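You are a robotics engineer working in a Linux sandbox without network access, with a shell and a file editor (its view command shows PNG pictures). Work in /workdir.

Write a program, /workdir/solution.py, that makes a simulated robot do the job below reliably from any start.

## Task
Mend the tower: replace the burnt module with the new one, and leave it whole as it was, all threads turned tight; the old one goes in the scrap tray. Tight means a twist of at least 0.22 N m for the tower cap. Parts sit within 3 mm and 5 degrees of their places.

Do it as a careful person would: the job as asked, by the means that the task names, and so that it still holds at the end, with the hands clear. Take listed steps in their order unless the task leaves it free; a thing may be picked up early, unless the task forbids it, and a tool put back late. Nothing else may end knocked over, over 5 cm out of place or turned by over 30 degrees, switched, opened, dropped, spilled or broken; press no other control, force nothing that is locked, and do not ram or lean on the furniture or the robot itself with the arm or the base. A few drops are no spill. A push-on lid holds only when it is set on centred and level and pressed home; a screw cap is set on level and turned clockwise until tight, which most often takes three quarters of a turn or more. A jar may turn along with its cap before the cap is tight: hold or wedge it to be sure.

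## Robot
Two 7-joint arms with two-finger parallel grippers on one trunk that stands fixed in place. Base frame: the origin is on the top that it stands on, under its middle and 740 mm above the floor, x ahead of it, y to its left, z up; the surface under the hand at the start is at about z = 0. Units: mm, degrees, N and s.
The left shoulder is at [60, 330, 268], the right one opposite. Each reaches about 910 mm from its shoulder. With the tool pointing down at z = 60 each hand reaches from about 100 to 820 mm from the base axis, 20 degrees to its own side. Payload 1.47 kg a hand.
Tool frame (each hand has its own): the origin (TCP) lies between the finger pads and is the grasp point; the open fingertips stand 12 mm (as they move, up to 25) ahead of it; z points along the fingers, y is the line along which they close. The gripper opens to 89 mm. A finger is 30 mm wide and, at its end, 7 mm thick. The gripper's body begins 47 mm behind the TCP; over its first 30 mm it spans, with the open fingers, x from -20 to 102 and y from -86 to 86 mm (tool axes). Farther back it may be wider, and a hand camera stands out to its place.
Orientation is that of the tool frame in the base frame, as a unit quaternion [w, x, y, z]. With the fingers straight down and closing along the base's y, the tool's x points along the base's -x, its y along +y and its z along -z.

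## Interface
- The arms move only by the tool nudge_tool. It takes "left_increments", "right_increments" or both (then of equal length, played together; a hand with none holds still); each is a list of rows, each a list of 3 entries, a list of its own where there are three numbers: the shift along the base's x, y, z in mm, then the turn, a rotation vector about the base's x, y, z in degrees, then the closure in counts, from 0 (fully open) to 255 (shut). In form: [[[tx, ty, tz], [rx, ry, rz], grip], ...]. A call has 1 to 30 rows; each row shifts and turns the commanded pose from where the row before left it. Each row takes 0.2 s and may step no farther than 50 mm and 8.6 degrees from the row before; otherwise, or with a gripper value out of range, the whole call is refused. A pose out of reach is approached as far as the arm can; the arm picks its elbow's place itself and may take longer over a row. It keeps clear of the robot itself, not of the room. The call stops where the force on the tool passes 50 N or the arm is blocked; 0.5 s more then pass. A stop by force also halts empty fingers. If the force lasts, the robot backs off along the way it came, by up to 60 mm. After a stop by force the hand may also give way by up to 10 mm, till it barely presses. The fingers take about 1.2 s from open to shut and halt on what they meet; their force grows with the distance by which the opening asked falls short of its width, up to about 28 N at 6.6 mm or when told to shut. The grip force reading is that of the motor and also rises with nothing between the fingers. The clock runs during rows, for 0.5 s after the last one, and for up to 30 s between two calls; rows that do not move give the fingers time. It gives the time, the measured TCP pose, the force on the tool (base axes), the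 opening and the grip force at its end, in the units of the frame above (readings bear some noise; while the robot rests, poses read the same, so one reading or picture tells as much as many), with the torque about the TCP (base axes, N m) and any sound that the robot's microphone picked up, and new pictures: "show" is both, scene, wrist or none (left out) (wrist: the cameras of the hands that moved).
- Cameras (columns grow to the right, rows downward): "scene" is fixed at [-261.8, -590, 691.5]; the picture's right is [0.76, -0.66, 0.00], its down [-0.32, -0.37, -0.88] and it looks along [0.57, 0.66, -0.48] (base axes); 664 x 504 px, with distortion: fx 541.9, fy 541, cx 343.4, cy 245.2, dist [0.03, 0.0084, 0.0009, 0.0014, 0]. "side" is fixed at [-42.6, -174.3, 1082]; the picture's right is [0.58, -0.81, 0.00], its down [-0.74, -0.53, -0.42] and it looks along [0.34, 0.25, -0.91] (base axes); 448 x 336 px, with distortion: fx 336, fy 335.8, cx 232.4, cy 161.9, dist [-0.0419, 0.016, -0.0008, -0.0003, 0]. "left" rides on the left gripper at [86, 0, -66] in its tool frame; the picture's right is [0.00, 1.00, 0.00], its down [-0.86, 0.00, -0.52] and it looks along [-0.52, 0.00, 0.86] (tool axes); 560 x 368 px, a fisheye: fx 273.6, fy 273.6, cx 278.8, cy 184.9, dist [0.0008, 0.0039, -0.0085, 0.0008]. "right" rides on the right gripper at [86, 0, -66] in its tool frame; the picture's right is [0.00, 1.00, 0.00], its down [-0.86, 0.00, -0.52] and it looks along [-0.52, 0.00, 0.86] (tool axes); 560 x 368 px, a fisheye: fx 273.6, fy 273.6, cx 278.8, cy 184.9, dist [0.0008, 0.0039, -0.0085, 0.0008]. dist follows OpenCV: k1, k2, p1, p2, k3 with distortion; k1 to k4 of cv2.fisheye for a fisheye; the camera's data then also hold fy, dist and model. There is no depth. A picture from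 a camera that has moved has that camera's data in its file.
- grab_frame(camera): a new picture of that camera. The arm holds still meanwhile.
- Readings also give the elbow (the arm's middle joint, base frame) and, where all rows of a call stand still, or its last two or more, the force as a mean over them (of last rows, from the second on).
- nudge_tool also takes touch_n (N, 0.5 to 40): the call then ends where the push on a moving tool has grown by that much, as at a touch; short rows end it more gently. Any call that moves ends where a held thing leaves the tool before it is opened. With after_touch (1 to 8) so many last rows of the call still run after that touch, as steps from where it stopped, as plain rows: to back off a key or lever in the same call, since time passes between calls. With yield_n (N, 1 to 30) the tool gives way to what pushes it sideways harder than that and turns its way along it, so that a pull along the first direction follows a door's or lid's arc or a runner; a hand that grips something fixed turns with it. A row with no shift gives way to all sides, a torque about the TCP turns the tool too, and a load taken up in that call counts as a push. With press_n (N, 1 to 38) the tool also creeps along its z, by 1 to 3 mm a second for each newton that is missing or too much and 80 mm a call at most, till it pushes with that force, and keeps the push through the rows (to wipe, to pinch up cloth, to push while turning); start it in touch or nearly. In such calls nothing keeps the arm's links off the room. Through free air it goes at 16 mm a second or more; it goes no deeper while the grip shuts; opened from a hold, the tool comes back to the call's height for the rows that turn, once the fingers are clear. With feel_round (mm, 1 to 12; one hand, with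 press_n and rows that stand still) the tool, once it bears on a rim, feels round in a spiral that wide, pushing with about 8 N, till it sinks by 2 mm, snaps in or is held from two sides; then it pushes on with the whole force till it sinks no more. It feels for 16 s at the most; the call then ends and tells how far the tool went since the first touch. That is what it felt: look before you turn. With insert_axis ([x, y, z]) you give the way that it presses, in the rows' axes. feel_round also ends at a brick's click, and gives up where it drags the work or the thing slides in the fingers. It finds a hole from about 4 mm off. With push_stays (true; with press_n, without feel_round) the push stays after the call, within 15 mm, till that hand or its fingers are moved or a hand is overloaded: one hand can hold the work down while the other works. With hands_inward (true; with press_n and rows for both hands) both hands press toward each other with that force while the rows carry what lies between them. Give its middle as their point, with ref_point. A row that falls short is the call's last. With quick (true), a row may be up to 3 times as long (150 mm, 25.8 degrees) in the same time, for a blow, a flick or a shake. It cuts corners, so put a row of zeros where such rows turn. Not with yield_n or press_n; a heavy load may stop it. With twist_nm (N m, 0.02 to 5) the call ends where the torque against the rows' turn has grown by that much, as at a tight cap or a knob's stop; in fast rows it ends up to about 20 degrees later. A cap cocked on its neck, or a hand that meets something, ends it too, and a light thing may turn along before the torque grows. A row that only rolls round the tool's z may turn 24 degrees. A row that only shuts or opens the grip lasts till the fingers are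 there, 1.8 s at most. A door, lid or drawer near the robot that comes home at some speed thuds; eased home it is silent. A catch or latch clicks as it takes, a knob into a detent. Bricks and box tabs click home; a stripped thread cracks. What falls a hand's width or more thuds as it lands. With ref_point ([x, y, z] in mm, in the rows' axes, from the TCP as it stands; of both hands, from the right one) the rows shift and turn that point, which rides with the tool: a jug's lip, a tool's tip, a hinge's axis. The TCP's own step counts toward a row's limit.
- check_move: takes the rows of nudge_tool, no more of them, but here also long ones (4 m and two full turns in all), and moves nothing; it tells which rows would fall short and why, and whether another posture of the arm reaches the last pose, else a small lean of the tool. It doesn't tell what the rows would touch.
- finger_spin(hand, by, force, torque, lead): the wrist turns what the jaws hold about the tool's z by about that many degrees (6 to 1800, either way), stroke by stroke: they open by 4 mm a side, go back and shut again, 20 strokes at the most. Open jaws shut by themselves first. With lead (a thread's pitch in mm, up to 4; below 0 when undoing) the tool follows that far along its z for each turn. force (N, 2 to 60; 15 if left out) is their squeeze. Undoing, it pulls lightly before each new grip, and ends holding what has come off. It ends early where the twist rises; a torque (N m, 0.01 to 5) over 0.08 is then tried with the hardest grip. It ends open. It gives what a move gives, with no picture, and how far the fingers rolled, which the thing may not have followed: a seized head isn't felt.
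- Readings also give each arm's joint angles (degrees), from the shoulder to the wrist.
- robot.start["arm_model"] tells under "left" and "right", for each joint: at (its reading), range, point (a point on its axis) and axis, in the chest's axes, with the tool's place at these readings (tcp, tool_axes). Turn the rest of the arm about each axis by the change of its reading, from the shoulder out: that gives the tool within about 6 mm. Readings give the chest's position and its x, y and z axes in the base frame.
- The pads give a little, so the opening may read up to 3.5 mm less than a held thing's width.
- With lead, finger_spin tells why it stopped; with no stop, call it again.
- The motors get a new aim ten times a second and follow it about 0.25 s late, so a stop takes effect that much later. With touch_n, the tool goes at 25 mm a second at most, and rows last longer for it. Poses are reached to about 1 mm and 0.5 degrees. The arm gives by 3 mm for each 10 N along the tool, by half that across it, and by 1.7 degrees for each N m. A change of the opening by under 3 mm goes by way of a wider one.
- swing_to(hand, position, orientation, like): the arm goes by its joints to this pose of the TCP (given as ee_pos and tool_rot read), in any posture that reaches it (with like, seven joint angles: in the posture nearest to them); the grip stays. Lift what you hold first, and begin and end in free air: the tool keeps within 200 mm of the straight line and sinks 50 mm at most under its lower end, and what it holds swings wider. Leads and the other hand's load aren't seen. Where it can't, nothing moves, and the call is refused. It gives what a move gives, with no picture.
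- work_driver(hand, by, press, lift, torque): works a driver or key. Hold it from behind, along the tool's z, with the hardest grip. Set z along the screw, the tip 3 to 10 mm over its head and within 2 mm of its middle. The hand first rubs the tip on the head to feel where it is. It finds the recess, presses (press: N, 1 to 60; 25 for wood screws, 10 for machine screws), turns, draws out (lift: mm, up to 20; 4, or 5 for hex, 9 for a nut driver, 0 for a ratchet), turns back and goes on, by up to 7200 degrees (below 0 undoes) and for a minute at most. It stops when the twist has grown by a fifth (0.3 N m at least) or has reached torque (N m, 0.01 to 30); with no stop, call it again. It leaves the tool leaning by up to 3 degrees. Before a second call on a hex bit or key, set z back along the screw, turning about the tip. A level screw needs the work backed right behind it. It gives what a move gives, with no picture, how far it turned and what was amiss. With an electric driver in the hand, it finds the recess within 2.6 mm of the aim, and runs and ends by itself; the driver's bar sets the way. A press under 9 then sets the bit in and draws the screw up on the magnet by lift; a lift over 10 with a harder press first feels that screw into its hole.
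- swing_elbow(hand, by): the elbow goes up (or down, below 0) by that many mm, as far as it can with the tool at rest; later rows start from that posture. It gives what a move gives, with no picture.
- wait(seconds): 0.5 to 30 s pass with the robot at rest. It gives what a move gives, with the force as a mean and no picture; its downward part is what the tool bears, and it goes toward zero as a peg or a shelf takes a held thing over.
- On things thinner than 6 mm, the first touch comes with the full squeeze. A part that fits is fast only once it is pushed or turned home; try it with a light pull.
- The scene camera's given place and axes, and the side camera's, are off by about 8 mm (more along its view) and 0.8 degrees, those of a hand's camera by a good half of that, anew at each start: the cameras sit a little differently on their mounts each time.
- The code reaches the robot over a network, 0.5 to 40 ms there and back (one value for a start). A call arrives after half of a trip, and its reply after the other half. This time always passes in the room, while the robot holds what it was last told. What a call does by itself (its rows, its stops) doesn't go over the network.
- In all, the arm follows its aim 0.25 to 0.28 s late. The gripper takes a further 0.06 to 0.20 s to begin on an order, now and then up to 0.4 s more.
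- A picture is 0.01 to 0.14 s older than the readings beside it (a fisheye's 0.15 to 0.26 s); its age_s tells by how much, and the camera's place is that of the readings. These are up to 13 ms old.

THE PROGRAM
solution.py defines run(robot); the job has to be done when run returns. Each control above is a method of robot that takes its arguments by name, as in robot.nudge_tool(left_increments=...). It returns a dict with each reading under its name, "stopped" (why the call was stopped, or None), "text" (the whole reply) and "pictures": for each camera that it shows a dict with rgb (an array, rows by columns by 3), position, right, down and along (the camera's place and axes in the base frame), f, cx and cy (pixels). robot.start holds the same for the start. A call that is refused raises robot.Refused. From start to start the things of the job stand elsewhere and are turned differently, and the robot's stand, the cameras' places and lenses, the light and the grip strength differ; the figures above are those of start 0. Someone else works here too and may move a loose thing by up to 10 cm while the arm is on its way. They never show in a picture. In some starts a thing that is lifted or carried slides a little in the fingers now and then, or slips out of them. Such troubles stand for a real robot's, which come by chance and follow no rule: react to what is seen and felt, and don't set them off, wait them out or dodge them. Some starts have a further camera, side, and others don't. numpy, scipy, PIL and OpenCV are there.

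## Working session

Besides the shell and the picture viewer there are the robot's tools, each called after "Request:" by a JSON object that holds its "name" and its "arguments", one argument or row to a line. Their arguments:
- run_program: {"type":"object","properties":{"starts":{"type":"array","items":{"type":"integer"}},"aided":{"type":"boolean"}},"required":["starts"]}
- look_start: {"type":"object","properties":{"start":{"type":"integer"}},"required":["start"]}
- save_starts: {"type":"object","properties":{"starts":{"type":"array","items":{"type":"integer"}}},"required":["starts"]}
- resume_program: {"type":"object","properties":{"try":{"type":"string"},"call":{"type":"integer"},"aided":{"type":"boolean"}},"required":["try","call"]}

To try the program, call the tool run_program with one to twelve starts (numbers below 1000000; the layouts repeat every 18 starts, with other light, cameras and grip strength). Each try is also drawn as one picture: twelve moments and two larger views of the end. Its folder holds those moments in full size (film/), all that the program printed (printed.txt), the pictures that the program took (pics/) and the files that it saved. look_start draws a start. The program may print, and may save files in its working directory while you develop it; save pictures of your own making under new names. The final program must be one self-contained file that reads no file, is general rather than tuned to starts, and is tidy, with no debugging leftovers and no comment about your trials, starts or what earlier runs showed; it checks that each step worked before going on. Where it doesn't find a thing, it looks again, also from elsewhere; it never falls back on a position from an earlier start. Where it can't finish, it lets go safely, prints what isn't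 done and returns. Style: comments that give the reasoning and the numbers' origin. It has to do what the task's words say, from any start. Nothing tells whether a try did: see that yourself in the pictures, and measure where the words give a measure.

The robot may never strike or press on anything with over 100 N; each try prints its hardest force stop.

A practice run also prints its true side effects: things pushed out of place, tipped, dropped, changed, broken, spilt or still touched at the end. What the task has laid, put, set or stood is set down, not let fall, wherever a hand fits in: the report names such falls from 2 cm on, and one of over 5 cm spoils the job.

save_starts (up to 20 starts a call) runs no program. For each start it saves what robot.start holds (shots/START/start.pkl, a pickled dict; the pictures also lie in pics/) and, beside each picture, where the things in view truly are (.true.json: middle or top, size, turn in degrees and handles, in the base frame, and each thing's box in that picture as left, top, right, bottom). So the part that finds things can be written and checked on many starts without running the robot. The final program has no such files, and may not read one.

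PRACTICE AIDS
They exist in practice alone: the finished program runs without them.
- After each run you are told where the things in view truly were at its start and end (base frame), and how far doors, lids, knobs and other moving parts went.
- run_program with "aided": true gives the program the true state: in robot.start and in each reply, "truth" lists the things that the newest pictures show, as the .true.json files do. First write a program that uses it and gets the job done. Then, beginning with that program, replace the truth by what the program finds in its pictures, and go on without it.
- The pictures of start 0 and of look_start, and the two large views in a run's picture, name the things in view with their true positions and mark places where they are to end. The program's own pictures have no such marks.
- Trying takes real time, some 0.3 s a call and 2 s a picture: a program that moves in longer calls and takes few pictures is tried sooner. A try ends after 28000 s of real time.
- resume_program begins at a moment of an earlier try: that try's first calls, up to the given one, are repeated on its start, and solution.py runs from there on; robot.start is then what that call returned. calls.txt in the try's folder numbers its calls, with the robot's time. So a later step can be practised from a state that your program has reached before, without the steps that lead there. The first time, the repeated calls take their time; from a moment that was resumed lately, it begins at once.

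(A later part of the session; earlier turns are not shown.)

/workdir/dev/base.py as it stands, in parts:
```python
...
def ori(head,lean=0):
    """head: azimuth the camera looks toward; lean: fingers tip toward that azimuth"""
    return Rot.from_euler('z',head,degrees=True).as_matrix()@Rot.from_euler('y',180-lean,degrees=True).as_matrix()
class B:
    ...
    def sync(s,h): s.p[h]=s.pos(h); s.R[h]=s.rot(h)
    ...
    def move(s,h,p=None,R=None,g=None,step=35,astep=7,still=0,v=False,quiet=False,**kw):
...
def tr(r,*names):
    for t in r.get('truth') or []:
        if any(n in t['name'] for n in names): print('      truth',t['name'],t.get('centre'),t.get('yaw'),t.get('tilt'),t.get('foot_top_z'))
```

View /workdir/v/m.png

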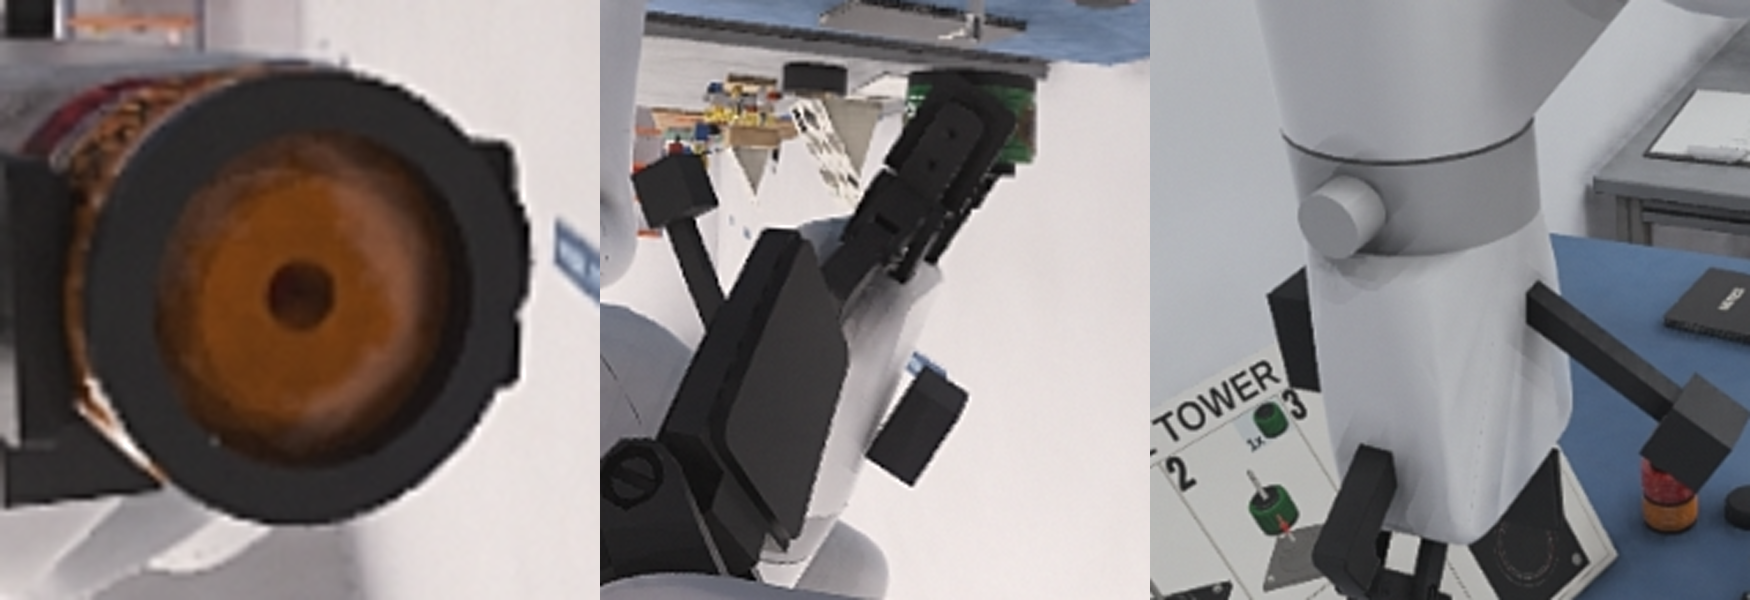

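```bash
cd /workdir; grep -n ' 13[45]\.' runs/006*/calls.txt; cat > dev/e4.py <<'E'
def run(robot):
    b=B(robot); h='right'; b.g[h]=255
    for d in ([3,0],[0,2],[1.2,0],[0,0]):
        b.move(h,[260+d[0],200+d[1],157],ori(55),quiet=True)
        r=b.move(h,b.p[h]-[0,0,18],step=1,touch_n=3); tr(r,'cap')
        r=b.move(h,None,ori(-20),astep=8,press_n=4,twist_nm=0.25); tr(r,'cap'); b.sync(h)
        r=b.move(h,b.p[h]+[0,0,10],step=1.5,touch_n=8); tr(r,'cap')
        if r['stopped']: break
    else: return
    b.move(h,g=70,quiet=True); z=145.5; tot=75
    for k in range(12):
        b.move(h,[260,200,z],ori(55,0),g=70,astep=8,quiet=True)
        b.move(h,g=255,quiet=True)
        if tot<1000:
            r=b.move(h,None,ori(-120,0),astep=12,twist_nm=0.2); tr(r,'cap'); tot+=175
            if r['stopped']: tot=2000
        else:
            r=b.move(h,None,ori(-120,0),astep=4,twist_nm=0.12); tr(r,'cap'); tot+=175
            if r['stopped']:
                for i in range(25):
                    r=b.move(h,None,Rot.from_euler('z',-3,degrees=True).as_matrix()@b.R[h],astep=1,still=1); tr(r,'cap')
                    if abs(r[h+'_wrist_torque'][2])>0.7: break
                tr(r,'red','orange','burnt')
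                if abs(r[h+'_wrist_torque'][2])>0.2: break
        z-=0.45
        b.move(h,g=70,quiet=True)
    b.move(h,g=70); b.move(h,b.p[h]+[0,0,50])
E
cat dev/base.py dev/e4.py > solution.py
```

```text
55:55 134.9 s nudge_tool
56:56 134.9 s grab_frame
57:57 135.6 s nudge_tool
58:58 135.7 s grab_frame
```

Request:
{"name": "resume_program", "arguments": {
  "try": "runs/006_start3",
  "call": 56,
  "aided": true
}}

```text
start 3: the program ran to its end; ended at 304 s after 73 calls; force stops 0; side effects: none; picture: runs/008_start3/film.png
truly, at the start (base frame, mm): new module middle [240.0, -63.0, 19.0], turned 133.0 degrees; orange module middle [260.0, 200.0, 72.0], turned -90.0 degrees; red module middle [260.0, 200.0, 104.0], turned -90.0 degrees; tower cap middle [260.0, 200.0, 128.0], turned -90.0 degrees; burnt module middle [260.0, 200.0, 41.0], turned -90.0 degrees; scrap top [250.0, 490.0, 4.0], turned -90.0 degrees; tower leaflet middle [572.0, 321.0, 133.0], turned -104.0 degrees; scrap tray middle [250.0, 490.0, 15.0], turned -90.0 degrees
truly, at the end (base frame, mm): new module middle [240.0, -63.0, 19.0], turned 133.0 degrees; orange module middle [260.0, 200.0, 72.0], turned -90.0 degrees; red module middle [260.0, 200.0, 104.0], turned -90.0 degrees; tower cap middle [260.0, 200.0, 128.0], turned -8.0 degrees; burnt module middle [260.0, 200.0, 41.0], turned -90.0 degrees; scrap top [250.0, 490.0, 4.0], turned -90.0 degrees; scrap tray middle [250.0, 490.0, 15.0], turned -90.0 degrees; tower leaflet middle [572.0, 321.0, 133.0], turned -104.0 degrees; hard hat middle [480.0, 720.0, 70.0], turned -70.0 degrees
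54] o 49.0 
      truth tower cap [260.0, 200.0, 128.0] -7.0 0 [118.0, 139.0]
286.5 to [260.  199.7 145.3] err [-0.5  0.   0.1] [-0.   0.1  1.2] F [-0.7, -2.2, 3.1] T [-0.18, -0.12, 0.38] o 49.7 
      truth tower cap [260.0, 200.0, 128.0] -7.0 0 [118.0, 139.0]
288.0 to [260.  199.7 145.3] err [0.4 0.5 0.3] [-0.2  0.2  1.2] F [0.5, -0.2, 0.2] T [-0.01, -0.04, 0.54] o 49.8 
      truth tower cap [260.0, 200.0, 128.0] -7.0 0 [118.0, 139.0]
289.6 to [260.  199.7 145.3] err [-0.4  0.1  0.1] [ 0.1 -0.1  1. ] F [-0.3, -0.7, 1.0] T [-0.2, -0.07, 0.25] o 49.8 
      truth tower cap [260.0, 200.0, 128.0] -7.0 0 [118.0, 139.0]
290.9 to [260.  199.7 145.3] err [-0.7  0.   0.1] [ 0.1 -0.1  0.9] F [-1.3, 1.2, -0.9] T [-0.06, -0.03, 0.39] o 49.8 
      truth tower cap [260.0, 200.0, 128.0] -7.0 0 [118.0, 139.0]
292.4 to [260.  199.7 145.3] err [-0.1  0.2  0.1] [ 0.1 -0.1  0.6] F [-0.9, 2.9, 2.0] T [-0.15, -0.05, 0.29] o 49.5 
      truth tower cap [260.0, 200.0, 128.0] -7.0 0 [118.0, 139.0]
293.9 to [260.  199.7 145.3] err [-0.2  0.2  0.2] [ 0.1 -0.1  0.6] F [-0.2, 2.7, -0.2] T [-0.13, -0.04, 0.18] o 49.3 
      truth tower cap [260.0, 200.0, 128.0] -7.0 0 [118.0, 139.0]
295.4 to [260.  199.7 145.3] err [-0.4  0.2  0.2] [ 0.2 -0.2  0.4] F [-0.1, -0.1, 1.8] T [0.18, 0.12, -0.02] o 48.9 
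      truth tower cap [260.0, 200.0, 128.0] -7.0 0 [118.0, 139.0]
296.9 to [260.  199.7 145.3] err [0.1 0.3 0.2] [0.1 0.2 1.1] F [-0.4, 2.5, 2.5] T [0.15, -0.03, 0.43] o 48.4 
      truth tower cap [260.0, 200.0, 128.0] -7.0 0 [118.0, 139.0]
298.5 to [260.  199.7 145.3] err [-0.7  0.2  0. ] [0.2 0.2 1.4] F [-1.5, 1.3, 2.0] T [0.3, -0.11, 0.57] o 48.6 
      truth tower cap [260.0, 200.0, 128.0] -8.0 0 [118.0, 139.0]
300.0 to [260.  199.7 145.3] err [-0.8  0.3  0. ] [0.1 0.3 1.5] F [-2.8, -1.0, 0.9] T [0.36, -0.02, 0.53] o 49.0 
      truth tower cap [260.0, 200.0, 128.0] -8.0 0 [118.0, 139.0]
301.5 to [260.  199.7 145.3] err [0.3 0.3 0.3] [ 0.1 -0.   1.2] F [0.3, -0.9, 1.4] T [-0.44, 0.06, 0.3] o 49.5 
      truth tower cap [260.0, 200.0, 128.0] -8.0 0 [118.0, 139.0]
      truth orange module [260.0, 200.0, 72.0] -90.0 0 [54.0, 91.0]
      truth red module [260.0, 200.0, 104.0] -90.0 0 [86.0, 123.0]
      truth burnt module [260.0, 200.0, 41.0] -90.0 0 [22.0, 59.0]
302.6 to [260.  199.7 145.3] err [0.3 0.3 0.3] [ 0.1 -0.   0.1] F [0.09, 0.0, 0.22] T [-0.01, 0.05, 0.01] o 64.7 
303.6 to [260.  199.7 195.3] err [ 0.2 -0.7 -0.8] [0.1 0.1 0.1] F [0.1, 0.3, -0.3] T [0.02, -0.05, 0.02] o 64.7
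```

```bash
cd /workdir/runs/008*; sed 's/stopped in row \([0-9]*\) (right hand)//; s/truth tower cap//' printed.txt | cut -c1-170 | head -48
```

```text
138.1 to [263. 200. 139.] err [ 0.6  0.3 11.9] [-0.2  0.4 -0.3] F [-0.1, -0.8, 0.7] T [0.0, -0.04, -0.01] o 49.2 : the force on the tool changed by as much as was a
       [264.0, 201.0, 137.0] 45.0 0 [126.0, 148.0]
140.6 to [263.6 200.3 150.9] err [0.  0.3 0. ] [-0.1 -0.3  0.2] F [0.8, 0.8, 3.5] T [0.01, -0.01, 0.0] o 49.2 
       [264.0, 200.0, 137.0] -29.0 0 [127.0, 148.0]
142.5 to [263.6 200.6 160.9] err [ 0.2 -0.2 -2.4] [0.  0.1 0.1] F [0.7, -1.0, -0.9] T [0.0, 0.01, 0.01] o 49.2 
       [265.0, 200.0, 145.0] -29.0 0 [134.0, 155.0]
146.9 to [260. 202. 139.] err [ 0.  -0.4 12. ] [-0.4 -0.3 -0.2] F [0.1, -0.3, -0.8] T [-0.02, 0.02, -0.01] o 49.2 : the force on the tool changed by as much as was a
       [260.0, 202.0, 137.0] 45.0 0 [127.0, 148.0]
149.4 to [260.  201.6 151. ] err [0.5 0.1 0. ] [ 0.4 -0.2 -0. ] F [-0.5, -1.1, 4.0] T [-0.03, 0.0, 0.0] o 49.2 
       [261.0, 201.0, 137.0] -30.0 1 [126.0, 148.0]
151.3 to [260.5 201.7 161. ] err [-0.2 -0.6 -4.1] [-0.1  0.   0.1] F [0.0, 0.5, -0.1] T [0.02, 0.0, 0.01] o 49.2 
       [261.0, 201.0, 143.0] -30.0 0 [132.0, 154.0]
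155.6 to [260.4 198.1 134.1] err [ 0.3  0.9 16.7] [-0.1  0.1 -0.1] F [-1.0, -0.3, 0.4] T [-0.01, 0.04, 0.0] o 49.2 : the force on the tool changed by as much as was a
       [261.0, 200.0, 137.0] 45.0 0 [126.0, 148.0]
158.1 to [260.7 199.  150.8] err [-1.   1.1 -4.4] [0.2 0.2 0.2] F [-1.1, 1.8, 1.5] T [-0.08, 0.08, 0.04] o 49.2 
       [260.0, 200.0, 132.0] -30.0 0 [122.0, 143.0]
159.6 to [259.7 200.1 156.4] err [  0.1  -0.1 -10. ] [ 0.  -0.   0.1] F [-1.8, 3.2, -1.5] T [-0.04, 0.1, -0.02] o 48.7 : the force on the tool changed by as much as was a
       [260.0, 200.0, 132.0] -31.0 0 [122.0, 143.0]
168.6 to [260.  200.  145.5] err [ 0.6  0.8 -0.4] [ 0.2 -0.  -0.3] F [1.4, 6.4, -0.4] T [0.09, -0.08, 0.01] o 49.6 
       [260.0, 200.0, 132.0] 154.0 0 [121.0, 142.0]
180.5 to [260. 200. 145.] err [0.3 0.5 0.8] [-0.1  0.1 -0.2] F [-0.4, 4.8, 0.2] T [0.12, 0.03, 0.04] o 49.1 
       [260.0, 200.0, 131.0] -20.0 0 [121.0, 142.0]
192.3 to [260.  200.  144.6] err [0.4 0.6 1.2] [ 0.1 -0.1 -0.4] F [-0.3, 7.2, -0.8] T [0.01, -0.22, 0.0] o 48.4 
       [260.0, 200.0, 131.0] 165.0 0 [120.0, 141.0]
204.2 to [260.  200.  144.2] err [0.2 0.5 1.3] [ 0.1 -0.1 -0.3] F [-1.4, 5.8, 0.5] T [-0.05, -0.2, 0.05] o 49.0 
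       [260.0, 200.0, 130.0] -12.0 0 [120.0, 141.0]
216.5 to [260.  200.  143.7] err [0.4 0.5 0.8] [ 0.1 -0.2 -0.7] F [-0.3, 7.3, 0.4] T [0.01, -0.11, 0.04] o 49.7 
       [260.0, 200.0, 130.0] 172.0 0 [119.0, 140.0]
228.3 to [260.  200.  143.3] err [0.3 0.5 2.4] [ 0.1 -0.2 -0.7] F [-0.2, 6.3, -0.7] T [0.04, -0.03, -0.01] o 49.7 
       [260.0, 200.0, 129.0] -3.0 0 [119.0, 140.0]
246.4 to [260.  200.  142.8] err [0.2 0.6 3.2] [ 0.2 -0.  -0.7] F [-0.2, 5.4, 0.5] T [0.02, -0.05, 0.02] o 50.1 
       [260.0, 200.0, 129.0] -177.0 0 [118.0, 139.0]
264.5 to [260.  200.  142.4] err [ 0.  -0.3  2.9] [ 0.  -0.  12.9] F [-1.3, -0.3, 0.4] T [0.06, 0.04, -0.16] o 48.4 : the torque grew by the amount asked; the command
       [260.0, 200.0, 128.0] 26.0 0 [118.0, 139.0]
266.0 to [260.  199.7 145.3] err [0. 0. 0.] [0.  0.  0.5] F [-1.3, 0.8, 0.2] T [0.02, -0.07, 0.17] o 48.4 
       [260.0, 200.0, 128.0] 24.0 0 [118.0, 139.0]
267.3 to [260.  199.7 145.3] err [0. 0. 0.] [0.  0.  0.7] F [-0.3, 0.5, 0.1] T [-0.02, -0.06, 0.09] o 48.4 
       [260.0, 200.0, 128.0] 21.0 0 [118.0, 139.0]
268.8 to [260.  199.7 145.3] err [-0.1  0.   0. ] [0.  0.  0.7] F [-0.9, 0.5, -0.3] T [-0.04, -0.06, 0.16] o 48.4 
       [260.0, 200.0, 128.0] 18.0 0 [118.0, 139.0]
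270.4 to [260.  199.7 145.3] err [-0.1  0.1  0. ] [0.  0.  0.7] F [-0.7, -0.6, 0.2] T [0.01, 0.13, 0.14] o 48.4 
       [260.0, 200.0, 128.0] 15.0 0 [118.0, 139.0]
271.7 to [260.  199.7 145.3] err [-0.1  0.1  0. ] [0.  0.  0.7] F [-0.6, 0.8, 1.0] T [-0.07, -0.11, 0.3] o 48.4 
       [260.0, 200.0, 128.0] 12.0 0 [118.0, 139.0]
273.0 to [260.  199.7 145.3] err [-0.1  0.1  0. ] [ 0.1 -0.1  0.9] F [-0.7, -0.8, 0.9] T [0.01, 0.02, 0.34] o 48.4 
       [260.0, 200.0, 128.0] 9.0 0 [118.0, 139.0]
274.5 to [260.  199.7 145.3] err [-0.1  0.1  0. ] [ 0.2 -0.1  0.9] F [0.2, 0.3, -0.4] T [-0.07, -0.14, 0.35] o 48.4 
       [260.0, 200.0, 128.0] 6.0 0 [118.0, 139.0]
```

```bash
cd /workdir/runs/008*; sed -n '49,72p' printed.txt | sed 's/.* T \(\[.*\]\) o.*/\1/; s/ *truth tower cap \[[^]]*\] \([-0-9.]*\).*/ yaw \1;/' | tr '\n' ' '
```

```text
[0.06, 0.17, 0.29]  yaw 4.0; [0.04, 0.08, 0.3]  yaw 1.0; [0.05, 0.18, 0.47]  yaw -1.0; [0.02, 0.1, 0.56]  yaw -3.0; [0.09, 0.02, 0.53]  yaw -5.0; [-0.22, -0.07, 0.64]  yaw -7.0; [-0.16, -0.13, 0.54]  yaw -7.0; [-0.18, -0.12, 0.38]  yaw -7.0; [-0.01, -0.04, 0.54]  yaw -7.0; [-0.2, -0.07, 0.25]  yaw -7.0; [-0.06, -0.03, 0.39]  yaw -7.0; [-0.15, -0.05, 0.29]  yaw -7.0; 
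```

```bash
cd /workdir; cat > dev/t2.py <<'E'
import pickle,json,glob,numpy as np,cv2
np.set_printoptions(suppress=True,precision=2,linewidth=200)
def proj(P,X):
    d=(np.atleast_2d(X)-P['position'])@np.array([P['right'],P['down'],P['along']]).T
    K=np.array([[P['f'],0,P['cx']],[0,P['fy'],P['cy']],[0,0,1]])
    if P['model']=='fisheye': return cv2.fisheye.projectPoints(d[None],np.zeros(3),np.zeros(3),K,P['dist'])[0][0]
    return cv2.projectPoints(d,np.zeros(3),np.zeros(3),K,P['dist'])[0][:,0]
rows=[];crops=[]
for s in range(36):
    d=pickle.load(open(f'shots/{s}/start.pkl','rb'))
    T={t['name']:t for t in json.load(open(f'shots/{s}/pics/000_scene.true.json'))['things']}
    for c,P in d['pictures'].items():
        hsv=cv2.cvtColor(cv2.GaussianBlur(P['rgb'],(0,0),0.7).astype(np.float32)/255,cv2.COLOR_RGB2HSV)
        m=(hsv[...,0]>190)&(hsv[...,0]<235)&(hsv[...,1]>0.28)&(hsv[...,2]>0.25)
        if m.sum()>2000: rows.append([s,['scene','side','left','right'].index(c),*np.median(hsv[m],0),*np.percentile(hsv[m][:,1],[2,98]),np.percentile(hsv[m][:,2],1)])
        if c=='scene' and s>=18:
            u=proj(P,np.array(T['orange module']['centre']))[0]
            crops.append(cv2.resize(cv2.getRectSubPix(P['rgb'][:,:,::-1].copy(),(70,100),tuple(u)),None,fx=3,fy=3,interpolation=cv2.INTER_NEAREST))
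rows=np.array(rows)
for c in range(4):
    r=rows[rows[:,1]==c][:,2:]; print(c,len(r),r.min(0),r.max(0))
cv2.imwrite('v/m.png',np.vstack([np.hstack(crops[:9]),np.hstack(crops[9:])]))
E
python3 dev/t2.py
```

```text
0 36 [211.     0.29   0.42   0.28   0.31   0.26] [218.44   0.44   0.68   0.36   0.47   0.43]
1 35 [209.23   0.3    0.43   0.28   0.33   0.25] [218.     0.44   0.64   0.36   0.47   0.4 ]
2 36 [210.     0.29   0.4    0.28   0.3    0.27] [220.5    0.45   0.67   0.38   0.47   0.52]
3 36 [210.59   0.3    0.44   0.28   0.32   0.28] [217.5    0.45   0.74   0.38   0.47   0.64]
```

View /workdir/v/m.png

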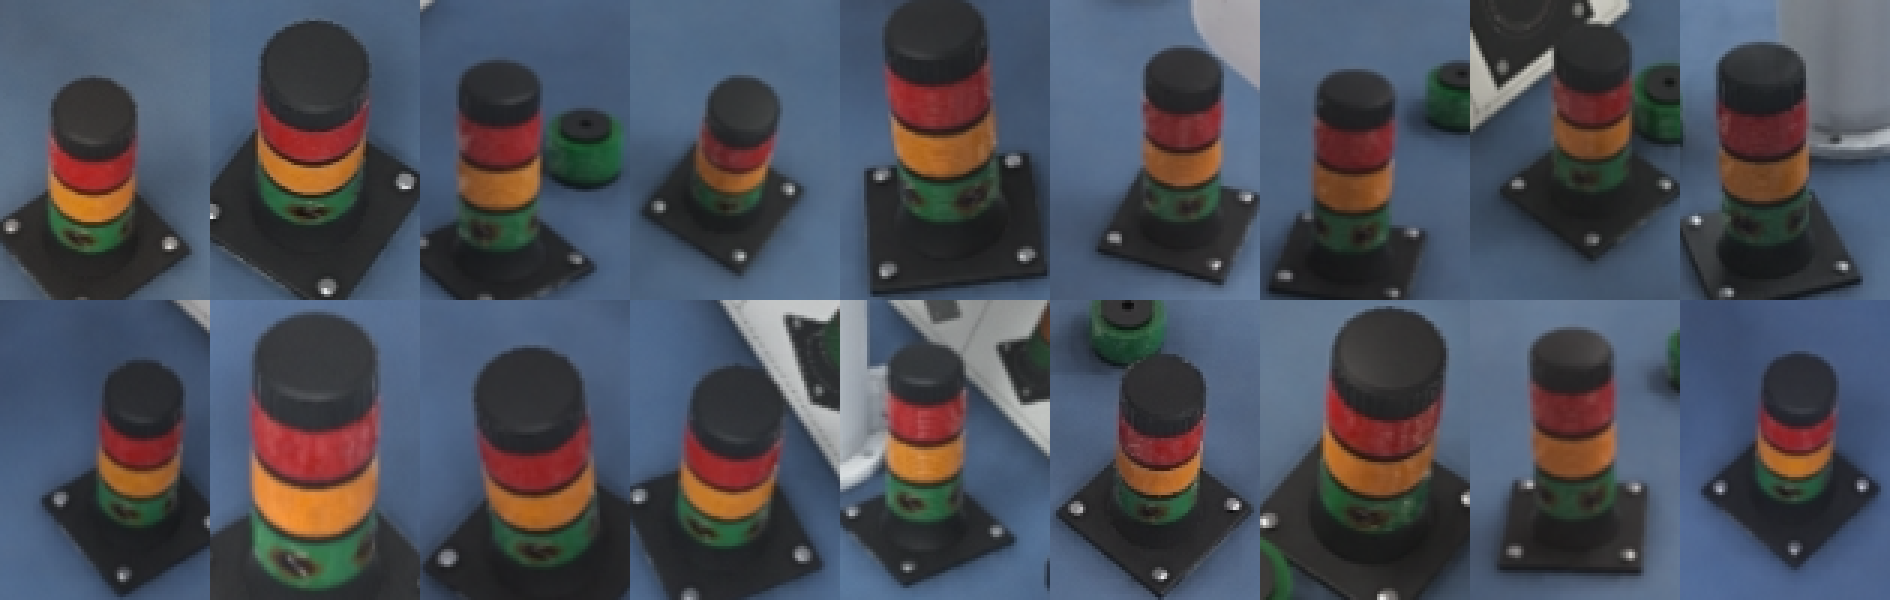

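```bash
cd /workdir; mkdir -p src; cat > src/a_head.py <<'E'
"""Mend the signal tower: swap its burnt module for the new one.

The tower is a foot screwed to the table, a rod, three modules that slide on the rod (from
below: green, orange, red) and a cap on the rod's thread. The burnt module is the green one,
so everything comes off, waits on the table and goes back on in the leaflet's order.

Units are mm, degrees, N and N m, in the base frame. The file has four layers: seeing
(pictures to poses), the room (what is in the way), the arms (postures and moves), the job.
"""
import itertools
from dataclasses import dataclass

import cv2
import numpy as np
from scipy import ndimage
from scipy.optimize import least_squares
from scipy.spatial.transform import Rotation

UP = np.array([0.0, 0.0, 1.0])
OTHER, TABLE, DARK, GREEN, ORANGE, RED = range(6)  # what a pixel can show

# Sizes of the parts, as measured in close pictures and by touch.
RADIUS = 25.0                                      # modules and cap alike
MODULE_STEP = 32.0                                 # foot to shoulder; the spigot adds 5
MODULE_HEIGHT, CAP_HEIGHT = 37.0, 21.0
SEAT = {"burnt": 22.0, "new": 22.0, "orange": 54.0, "red": 86.0, "cap": 118.0}  # foot heights
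ROD_TOP = 132.0
RECESS = 5.0                                       # under each part, for the spigot below
PLATE_RADIUS = 64.0                                # to the corners of the 90 mm foot plate
TRAY_SIZE, TRAY_FLOOR = np.array([140.0, 110.0, 30.0]), 4.0
THREAD_PITCH, THREAD_TURNS = 1.0, 4.0


class Trouble(Exception):
    """A step failed in a way that the job cannot go on from."""


class Retry(Exception):
    """A step failed, but after a fresh look it can be planned and tried again."""


def unit(v):
    return v / np.maximum(np.linalg.norm(v, axis=-1, keepdims=True), 1e-9)


def turn(vector):
    """The rotation matrix of a rotation vector in degrees."""
    return Rotation.from_rotvec(vector, degrees=True).as_matrix()


def turn_between(start, end):
    """The rotation vector, in degrees and base axes, that takes one orientation to another."""
    return Rotation.from_matrix(end @ np.swapaxes(start, -1, -2)).as_rotvec(degrees=True)


def angle(a, b):
    return float(np.degrees(np.arccos(np.clip(np.dot(a, b), -1, 1))))


def frame(axis):
    """Some orientation whose z is the given axis."""
    x = unit(np.cross([0, 1, 0] if abs(axis[1]) < 0.9 else [1, 0, 0], axis))
    return np.column_stack([x, np.cross(axis, x), axis])


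def at_height(point, z):
    return np.array([point[0], point[1], z], float)


def flat_distance(a, b):
    return np.linalg.norm(np.asarray(a)[..., :2] - np.asarray(b)[..., :2], axis=-1)


def toward(azimuth):
    a = np.radians(azimuth)
    return np.stack([np.cos(a), np.sin(a), np.zeros_like(a)], -1)


def azimuth_of(v):
    return float(np.degrees(np.arctan2(v[1], v[0])))


E
cat > src/b_see.py <<'E'
# ------------------------------------------------------------------------------ seeing

def label_pixels(rgb):
    """Sort a picture's pixels by colour, whatever the camera's cast and exposure."""
    smooth = cv2.GaussianBlur(rgb, (0, 0), 0.7)
    high, low = smooth.max(2), smooth.min(2)
    # The robot, the wall and the paper are white, so the pale pixels tell the cast.
    pale = smooth[(low > 0.8 * high) & (high > 130) & (high < 250)]
    if len(pale) > 300:
        white = np.median(pale, 0)
        smooth = smooth * (white.mean() / white)
    hue, sat, value = cv2.split(cv2.cvtColor(smooth, cv2.COLOR_RGB2HSV))
    labels = np.full(hue.shape, OTHER, np.uint8)
    blue = (hue > 195) & (hue < 224) & (sat > 0.18)
    light = np.median(value[blue]) if blue.sum() > 1000 else 140.0  # the table tells the exposure
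    labels[value < 0.62 * light] = DARK
    labels[blue & (value * sat > 0.13 * light)] = TABLE
    vivid = value * sat > 0.13 * light
    labels[vivid & (hue > 95) & (hue < 172) & (sat > 0.3)] = GREEN
    labels[vivid & (hue > 18) & (hue < 50) & (sat > 0.4)] = ORANGE
    labels[vivid & ((hue > 335) | (hue < 13)) & (sat > 0.38)] = RED
    return labels


class View:
    """One picture with its camera: from points to pixels and back."""

    def __init__(self, picture, mount=np.zeros(6)):
        self.rgb = np.asarray(picture["rgb"], np.float32)
        self.labels = label_pixels(self.rgb)
        self.focal = np.array([picture["f"], picture.get("fy", picture["f"])], float)
        self.middle = np.array([picture["cx"], picture["cy"]], float)
        self.fisheye = picture.get("model") == "fisheye"
        self.dist = np.asarray(picture.get("dist", np.zeros(5)), float)
        axes = np.column_stack([picture["right"], picture["down"], picture["along"]])
        self.given = np.array(picture["position"], float), Rotation.from_matrix(axes).as_matrix()
        self.remount(mount)

    def remount(self, mount):
        """Correct the given pose by a shift and a turn in the camera's own axes."""
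        position, axes = self.given
        self.position, self.axes = position + axes @ mount[:3], axes @ turn(mount[3:])

    def project(self, points):
        """Pixels of points; those behind the camera or far out of view land at -1e4."""
        x, y, z = np.moveaxis((points - self.position) @ self.axes, -1, 0)
        off_axis = np.hypot(x, y) + 1e-9
        k = self.dist
        if self.fisheye:
            theta = np.arctan2(off_axis, z)
            t = theta * theta
            scale = theta * (1 + t * (k[0] + t * (k[1] + t * (k[2] + t * k[3])))) / off_axis
            u, v, valid = x * scale, y * scale, theta < 1.04  # the lens's dark rim begins at 60 deg
        else:
            valid = z > 0.8 * off_axis
            x, y = x / np.maximum(z, 1.0), y / np.maximum(z, 1.0)
            t = x * x + y * y
            scale = 1 + t * (k[0] + t * (k[1] + t * k[4]))
            u = x * scale + 2 * k[2] * x * y + k[3] * (t + 2 * x * x)
            v = y * scale + k[2] * (t + 2 * y * y) + 2 * k[3] * x * y
        return np.where(valid[..., None], np.stack([u, v], -1) * self.focal + self.middle, -1e4)

    def rays(self, pixels):
        """Unit directions through pixels."""
        plain = ((np.asarray(pixels, float) - self.middle) / self.focal).reshape(-1, 1, 2)
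        undistort = cv2.fisheye.undistortPoints if self.fisheye else cv2.undistortPoints
        plain = undistort(plain, np.eye(3), self.dist)[:, 0]
        return unit(np.column_stack([plain, np.ones(len(plain))])) @ self.axes.T

    def on_level(self, pixels, z):
        """Where the rays through pixels reach a height; NaN for those that do not go down."""
        rays = self.rays(pixels)
        fall = np.where(rays[:, 2] < -0.05, rays[:, 2], np.nan)
        return self.position + rays * ((z - self.position[2]) / fall)[:, None]

    def read(self, image, pixels, outside):
        """The values of a picture-sized array at pixels."""
        u, v = np.moveaxis(np.rint(pixels).astype(int), -1, 0)
        inside = (u >= 0) & (v >= 0) & (u < image.shape[1]) & (v < image.shape[0])
        return np.where(inside, image[v * inside, u * inside], outside)

    def shows(self, points):
        return self.read(np.ones(self.labels.shape, bool), self.project(points), False)

    def scale_at(self, point):
        """Pixels per mm at a point."""
        return self.focal[0] / np.linalg.norm(point - self.position)

    def blobs(self, label, least):
        """The pixel lists of the patches of one colour."""
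        mask = cv2.morphologyEx(np.uint8(self.labels == label), cv2.MORPH_CLOSE, np.ones((3, 3)))
        count, index, stats, _ = cv2.connectedComponentsWithStats(mask)
        return [np.argwhere(index == i)[:, ::-1] for i in range(1, count) if stats[i, 4] >= least]


# A shape is a stack of cylinders on one axis: (from height, to height, radius, colour).
def module_shape(colour, foot=0.0):
    return [(foot, foot + DIM[0], DIM[1], DARK),
            (foot + DIM[0], foot + DIM[2], DIM[3], colour),
            (foot + DIM[2], foot + DIM[4], DIM[5], DARK)]


def cap_shape(foot=0.0):
    return [(foot, foot + DIM[6], DIM[7], DARK), (foot + DIM[6], foot + CAP_HEIGHT, DIM[8], DARK)]


DIM = [6.0, 25.0, 32.0, 25.0, 37.0, 17.5, 19.0, 25.0, 23.0]


def cast(shape, foot, axis, origin, rays):
    """The colour that each ray meets first on a shape, OTHER where it misses."""
    basis = frame(axis)
    o, d = (origin - foot) @ basis, rays @ basis
    rise = np.where(np.abs(d[:, 2]) < 1e-9, 1e-9, d[:, 2])
    a, b = (d[:, :2] ** 2).sum(1) + 1e-12, d[:, :2] @ o[:2]
    nearest, colours = np.full(len(rays), np.inf), np.full(len(rays), OTHER)
    for low, high, radius, colour in shape:
        square = b * b - a * (o[:2] @ o[:2] - radius ** 2)
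        root = np.sqrt(np.maximum(square, 0))
        ends = (low - o[2]) / rise, (high - o[2]) / rise
        enter = np.maximum((-b - root) / a, np.minimum(*ends))
        leave = np.minimum((-b + root) / a, np.maximum(*ends))
        hit = (square > 0) & (enter < leave) & (enter > 0) & (enter < nearest)
        nearest[hit], colours[hit] = enter[hit], colour
    return colours


def outline(view, shape, foot, axis, colours):
    """Where the wanted colours of a shape end in a view: points, outward normals, colours."""
    basis = frame(axis)
    eye = (view.position - foot) @ basis
    ring = toward(np.arange(0, 360, 6.0))
    points, tangents = [], []
    for low, high, radius, _ in shape:
        for z in (low, high):
            points.append(radius * ring + z * UP)
            tangents.append(np.cross(UP, ring))
        if np.hypot(*eye[:2]) > radius:
            grazing = np.degrees(np.arccos(radius / np.hypot(*eye[:2])))
            heights = np.arange(low + 1, high, 2.0)[:, None] * UP
            for side in (-grazing, grazing):
                points.append(radius * toward(azimuth_of(eye) + side) + heights)
                tangents.append(np.tile(UP, (len(heights), 1)))
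    points, tangents = foot + np.vstack(points) @ basis.T, np.vstack(tangents) @ basis.T
    # A point lies on a border if rays 0.12 mm to either side of it meet different colours.
    across = 0.12 * unit(np.cross(tangents, points - view.position))
    one, other = (cast(shape, foot, axis, view.position, points + s - view.position)
                  for s in (across, -across))
    colour = np.maximum(one, other)
    outward = np.where((one > other)[:, None], -across, across)
    keep = (one != other) & np.isin(colour, colours) & view.shows(points)
    points, pixels = points[keep], view.project(points[keep])
    along = unit(view.project(points + 0.1 * tangents[keep]) - pixels)
    normals = along[:, ::-1] * [1, -1]
    sign = np.sign(((view.project(points + outward[keep]) - pixels) * normals).sum(1))
    return points, normals * sign[:, None], colour[keep]


def match_edges(view, shape, foot, axis, colours, reach):
    """Pair outline points with the real borders within reach pixels of them.

    Gives the points, their normals, the borders' pixels and the share of points paired.
    """
    points, normals, colour = outline(view, shape, foot, axis, colours)
    if not len(points):
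        return points, normals, normals, 0.0
    pixels, rows = view.project(points), np.arange(len(points))
    steps = np.arange(-reach - 3, reach + 4)
    inside = view.read(view.labels, pixels[:, None] + steps[:, None] * normals[:, None], OTHER)
    inside = (inside == colour[:, None]).astype(float)
    drop = ndimage.correlate1d(inside, [0.5, 1, 1, -1, -1, -0.5], axis=1, mode="nearest")
    best = np.argmax(drop - 0.8 * np.abs(steps) / reach, axis=1)
    rough = pixels + (steps[best] - 0.5)[:, None] * normals
    # To a fraction of a pixel: the area under the blend from the inner to the outer colour.
    line = (rough[:, None] + np.linspace(-2, 2, 9)[:, None] * normals[:, None]).astype(np.float32)
    profile = cv2.remap(view.rgb, line[..., 0], line[..., 1], cv2.INTER_LINEAR)
    contrast = profile[:, 0] - profile[:, -1]
    blend = np.einsum("nsc,nc->ns", profile - profile[:, -1:], contrast)
    blend = np.clip(blend / ((contrast ** 2).sum(1, keepdims=True) + 1), 0, 1)
    fine = rough + (0.5 * blend.sum(1) - 2.25)[:, None] * normals
    keep = (drop[rows, best] >= 3) & (np.linalg.norm(contrast, axis=1) > 15)
    return points[keep], normals[keep], fine[keep], keep.mean()


def soften(errors, scale):
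    """Residuals whose squares grow only slowly beyond scale, so that stray edges count little."""
    return np.sign(errors) * scale * np.sqrt(np.log1p((errors / scale) ** 2))


E
cat > dev/t3.py <<'E'
exec(open('src/a_head.py').read()); exec(open('src/b_see.py').read())
import pickle,glob
PAL=np.array([[200,200,200],[160,110,60],[0,0,0],[0,200,0],[0,160,255],[0,0,255]],np.uint8)
ims=[]
for s,c in ((9,'side'),(16,'side'),(25,'scene'),(8,'scene'),(13,'scene'),(13,'left'),(35,'scene'),(17,'right'),(26,'scene')):
    v=View(pickle.load(open(f'shots/{s}/start.pkl','rb'))['pictures'][c]); ims.append(cv2.resize(PAL[v.labels],(480,340),interpolation=0))
for f in ('runs/006_start3/b2.pkl','runs/006_start3/b9.pkl','runs/007_start3/c8.pkl'):
    v=View(pickle.load(open(f,'rb'))); ims.append(cv2.resize(PAL[v.labels],(480,340),interpolation=0))
cv2.imwrite('v/m.png',np.vstack([np.hstack(ims[i:i+4]) for i in range(0,12,4)]))
E
python3 dev/t3.py
```

```text
(no output)
```

View /workdir/v/m.png

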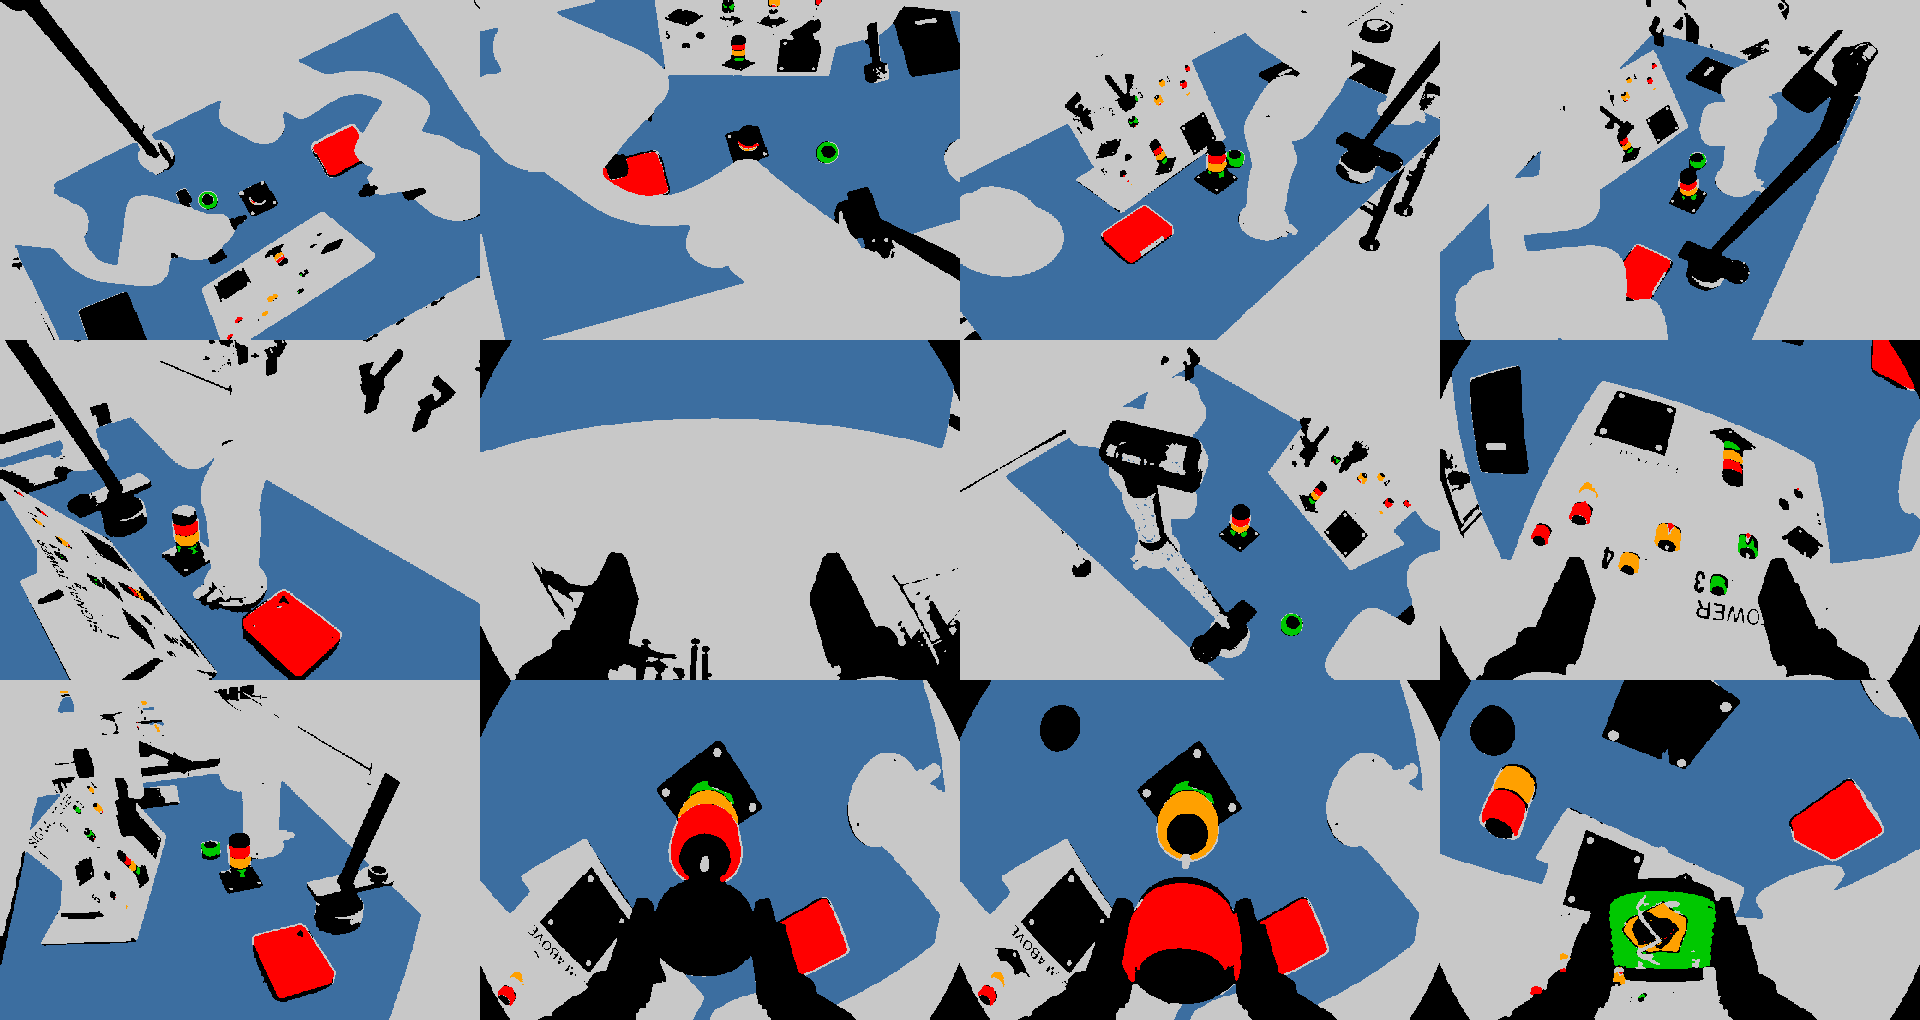

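```bash
cd /workdir; cat > dev/t4.py <<'E'
exec(open('src/a_head.py').read()); exec(open('src/b_see.py').read())
import pickle,glob,sys
np.set_printoptions(suppress=True,precision=2,linewidth=200)
def tower(n):
    lift=0 if n==4 else 0.2
    s=[(6,22,25,DARK)]+sum([module_shape(c,z+lift*i) for i,(c,z) in enumerate(((GREEN,22),(ORANGE,54),(RED,86))[:n])],[])
    return s+(cap_shape(118) if n==4 else [(27,132,3,TABLE)])
S=[('004','a4',4),('004','a6',4),('004','a7',4),('004','a8',4),('004','a9',4),('006','b4',3),('006','b5',3),('006','b2',3),('006','b9',2),('006','b10',2),('006','b11',2),('007','c4',1),('007','c5',1),('007','c6',1)]
V=[]
for r,f,n in S:
    P=pickle.load(open(f'runs/{r}_start3/{f}.pkl','rb'))
    if len(sys.argv)>1:
        rd=P['reading']; q=rd['right_tool_rot']; R=Rotation.from_quat(q[1:]+q[:1]).as_matrix()
        P['position']=rd['right_ee_pos']+R@[87.4,0,-66]; P['right']=R@[0,1,0]; P['down']=R@[-.8562,0,-.5167]; P['along']=R@[-.5167,0,.8562]
    V.append((View(P),n,f))
T=np.array([260,200,0.]); x=np.r_[np.zeros(6),DIM]; D0=np.array(DIM)
COL=(GREEN,ORANGE,RED,DARK)
for reach in (16,10,6,4,3,3):
    for v,n,f in V: v.remount(x[:6])
    M=[match_edges(v,tower(n),T,UP,COL,reach) for v,n,f in V]
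    M=[[a[m[0][:,2]>23] for a in m[:3]]+[m[3]] for m in M]
    def res(m):
        out=[]
        for (v,n,f),(p,nr,px,_) in zip(V,M):
            v.remount(m); out.append(soften(((v.project(p)-px)*nr).sum(1),max(reach/5,.5)))
        return np.concatenate(out)
    r=least_squares(res,x[:6],diff_step=None); x[:6]=r.x; print(reach,r.x,np.std(r.fun))
import collections
G=collections.defaultdict(list); ims=[]
for (v,n,f),(p,nr,px,sh) in zip(V,M):
    v.remount(x[:6])
    r=least_squares(lambda d:soften(((v.project(p+d)-px)*nr).sum(1),.6),np.zeros(3))
    r2=least_squares(lambda d:soften(((v.project(p+[*d,0])-px)*nr).sum(1),.6),np.zeros(2))
    print(f,len(p),round(sh,2),r.x,r2.x,np.std(r.fun).round(2))
    e=-((v.project(p)-px)*nr).sum(1)/np.array([v.scale_at(q) for q in p])
    side=((p-T)[:,:2]@unit((v.position-T)[:2]))
    for q,ee,sd in zip(p,e,side):
        z=q[2]; rr=round(flat_distance(q,T),1); zz=round((z-23)%32+1) if z<124 else round(z)
        if zz in(6,32,5,137,139): G[(zz,rr,'near' if sd>0 else 'far')].append(ee)
        else: G[(0 if z<118 else 100,rr,'sil')].append(ee)
    im=cv2.resize(v.rgb[:,:,::-1].astype(np.uint8),None,fx=3,fy=3,interpolation=cv2.INTER_CUBIC)
    for u in px: cv2.circle(im,tuple(np.int32(u*3+1.5)),1,(255,255,0),-1)
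    for u in v.project(p): im[int(u[1]*3+1.5),int(u[0]*3+1.5)]=(255,255,255)
    if f in('a7','a9','b5','b11'): ims.append(im[250:,570:1030])
for k in sorted(G): print(k,len(G[k]),np.median(G[k]).round(2),np.std(G[k]).round(2))
cv2.imwrite('v/m.png',np.hstack(ims))
E
python3 dev/t4.py x | sed -n 6,20p; python3 dev/t4.py | tail -n +6
```

```text
3 [0. 0. 0. 0. 0. 0.] nan
a4 0 0.0 [0. 0. 0.] [0. 0.] nan
a6 0 0.0 [0. 0. 0.] [0. 0.] nan
a7 0 0.0 [0. 0. 0.] [0. 0.] nan
a8 0 0.0 [0. 0. 0.] [0. 0.] nan
a9 0 0.0 [0. 0. 0.] [0. 0.] nan
b4 0 0.0 [0. 0. 0.] [0. 0.] nan
b5 0 0.0 [0. 0. 0.] [0. 0.] nan
b2 0 0.0 [0. 0. 0.] [0. 0.] nan
b9 0 0.0 [0. 0. 0.] [0. 0.] nan
b10 0 0.0 [0. 0. 0.] [0. 0.] nan
b11 0 0.0 [0. 0. 0.] [0. 0.] nan
c4 0 0.0 [0. 0. 0.] [0. 0.] nan
c5 0 0.0 [0. 0. 0.] [0. 0.] nan
c6 0 0.0 [0. 0. 0.] [0. 0.] nan
3 [0. 0. 0. 0. 0. 0.] nan
a4 0 0.0 [0. 0. 0.] [0. 0.] nan
a6 0 0.0 [0. 0. 0.] [0. 0.] nan
a7 0 0.0 [0. 0. 0.] [0. 0.] nan
a8 0 0.0 [0. 0. 0.] [0. 0.] nan
a9 0 0.0 [0. 0. 0.] [0. 0.] nan
b4 0 0.0 [0. 0. 0.] [0. 0.] nan
b5 0 0.0 [0. 0. 0.] [0. 0.] nan
b2 0 0.0 [0. 0. 0.] [0. 0.] nan
b9 0 0.0 [0. 0. 0.] [0. 0.] nan
b10 0 0.0 [0. 0. 0.] [0. 0.] nan
b11 0 0.0 [0. 0. 0.] [0. 0.] nan
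c4 0 0.0 [0. 0. 0.] [0. 0.] nan
c5 0 0.0 [0. 0. 0.] [0. 0.] nan
c6 0 0.0 [0. 0. 0.] [0. 0.] nan
numpy/_core/_methods.py:222: RuntimeWarning: Degrees of freedom <= 0 for slice
  ret = _var(a, axis=axis, dtype=dtype, out=out, ddof=ddof,
numpy/_core/_methods.py:180: RuntimeWarning: invalid value encountered in divide
  arrmean = um.true_divide(arrmean, div, out=arrmean,
numpy/_core/_methods.py:214: RuntimeWarning: invalid value encountered in scalar divide
  ret = ret.dtype.type(ret / rcount)
numpy/_core/_methods.py:222: RuntimeWarning: Degrees of freedom <= 0 for slice
  ret = _var(a, axis=axis, dtype=dtype, out=out, ddof=ddof,
numpy/_core/_methods.py:180: RuntimeWarning: invalid value encountered in divide
  arrmean = um.true_divide(arrmean, div, out=arrmean,
numpy/_core/_methods.py:214: RuntimeWarning: invalid value encountered in scalar divide
  ret = ret.dtype.type(ret / rcount)
```

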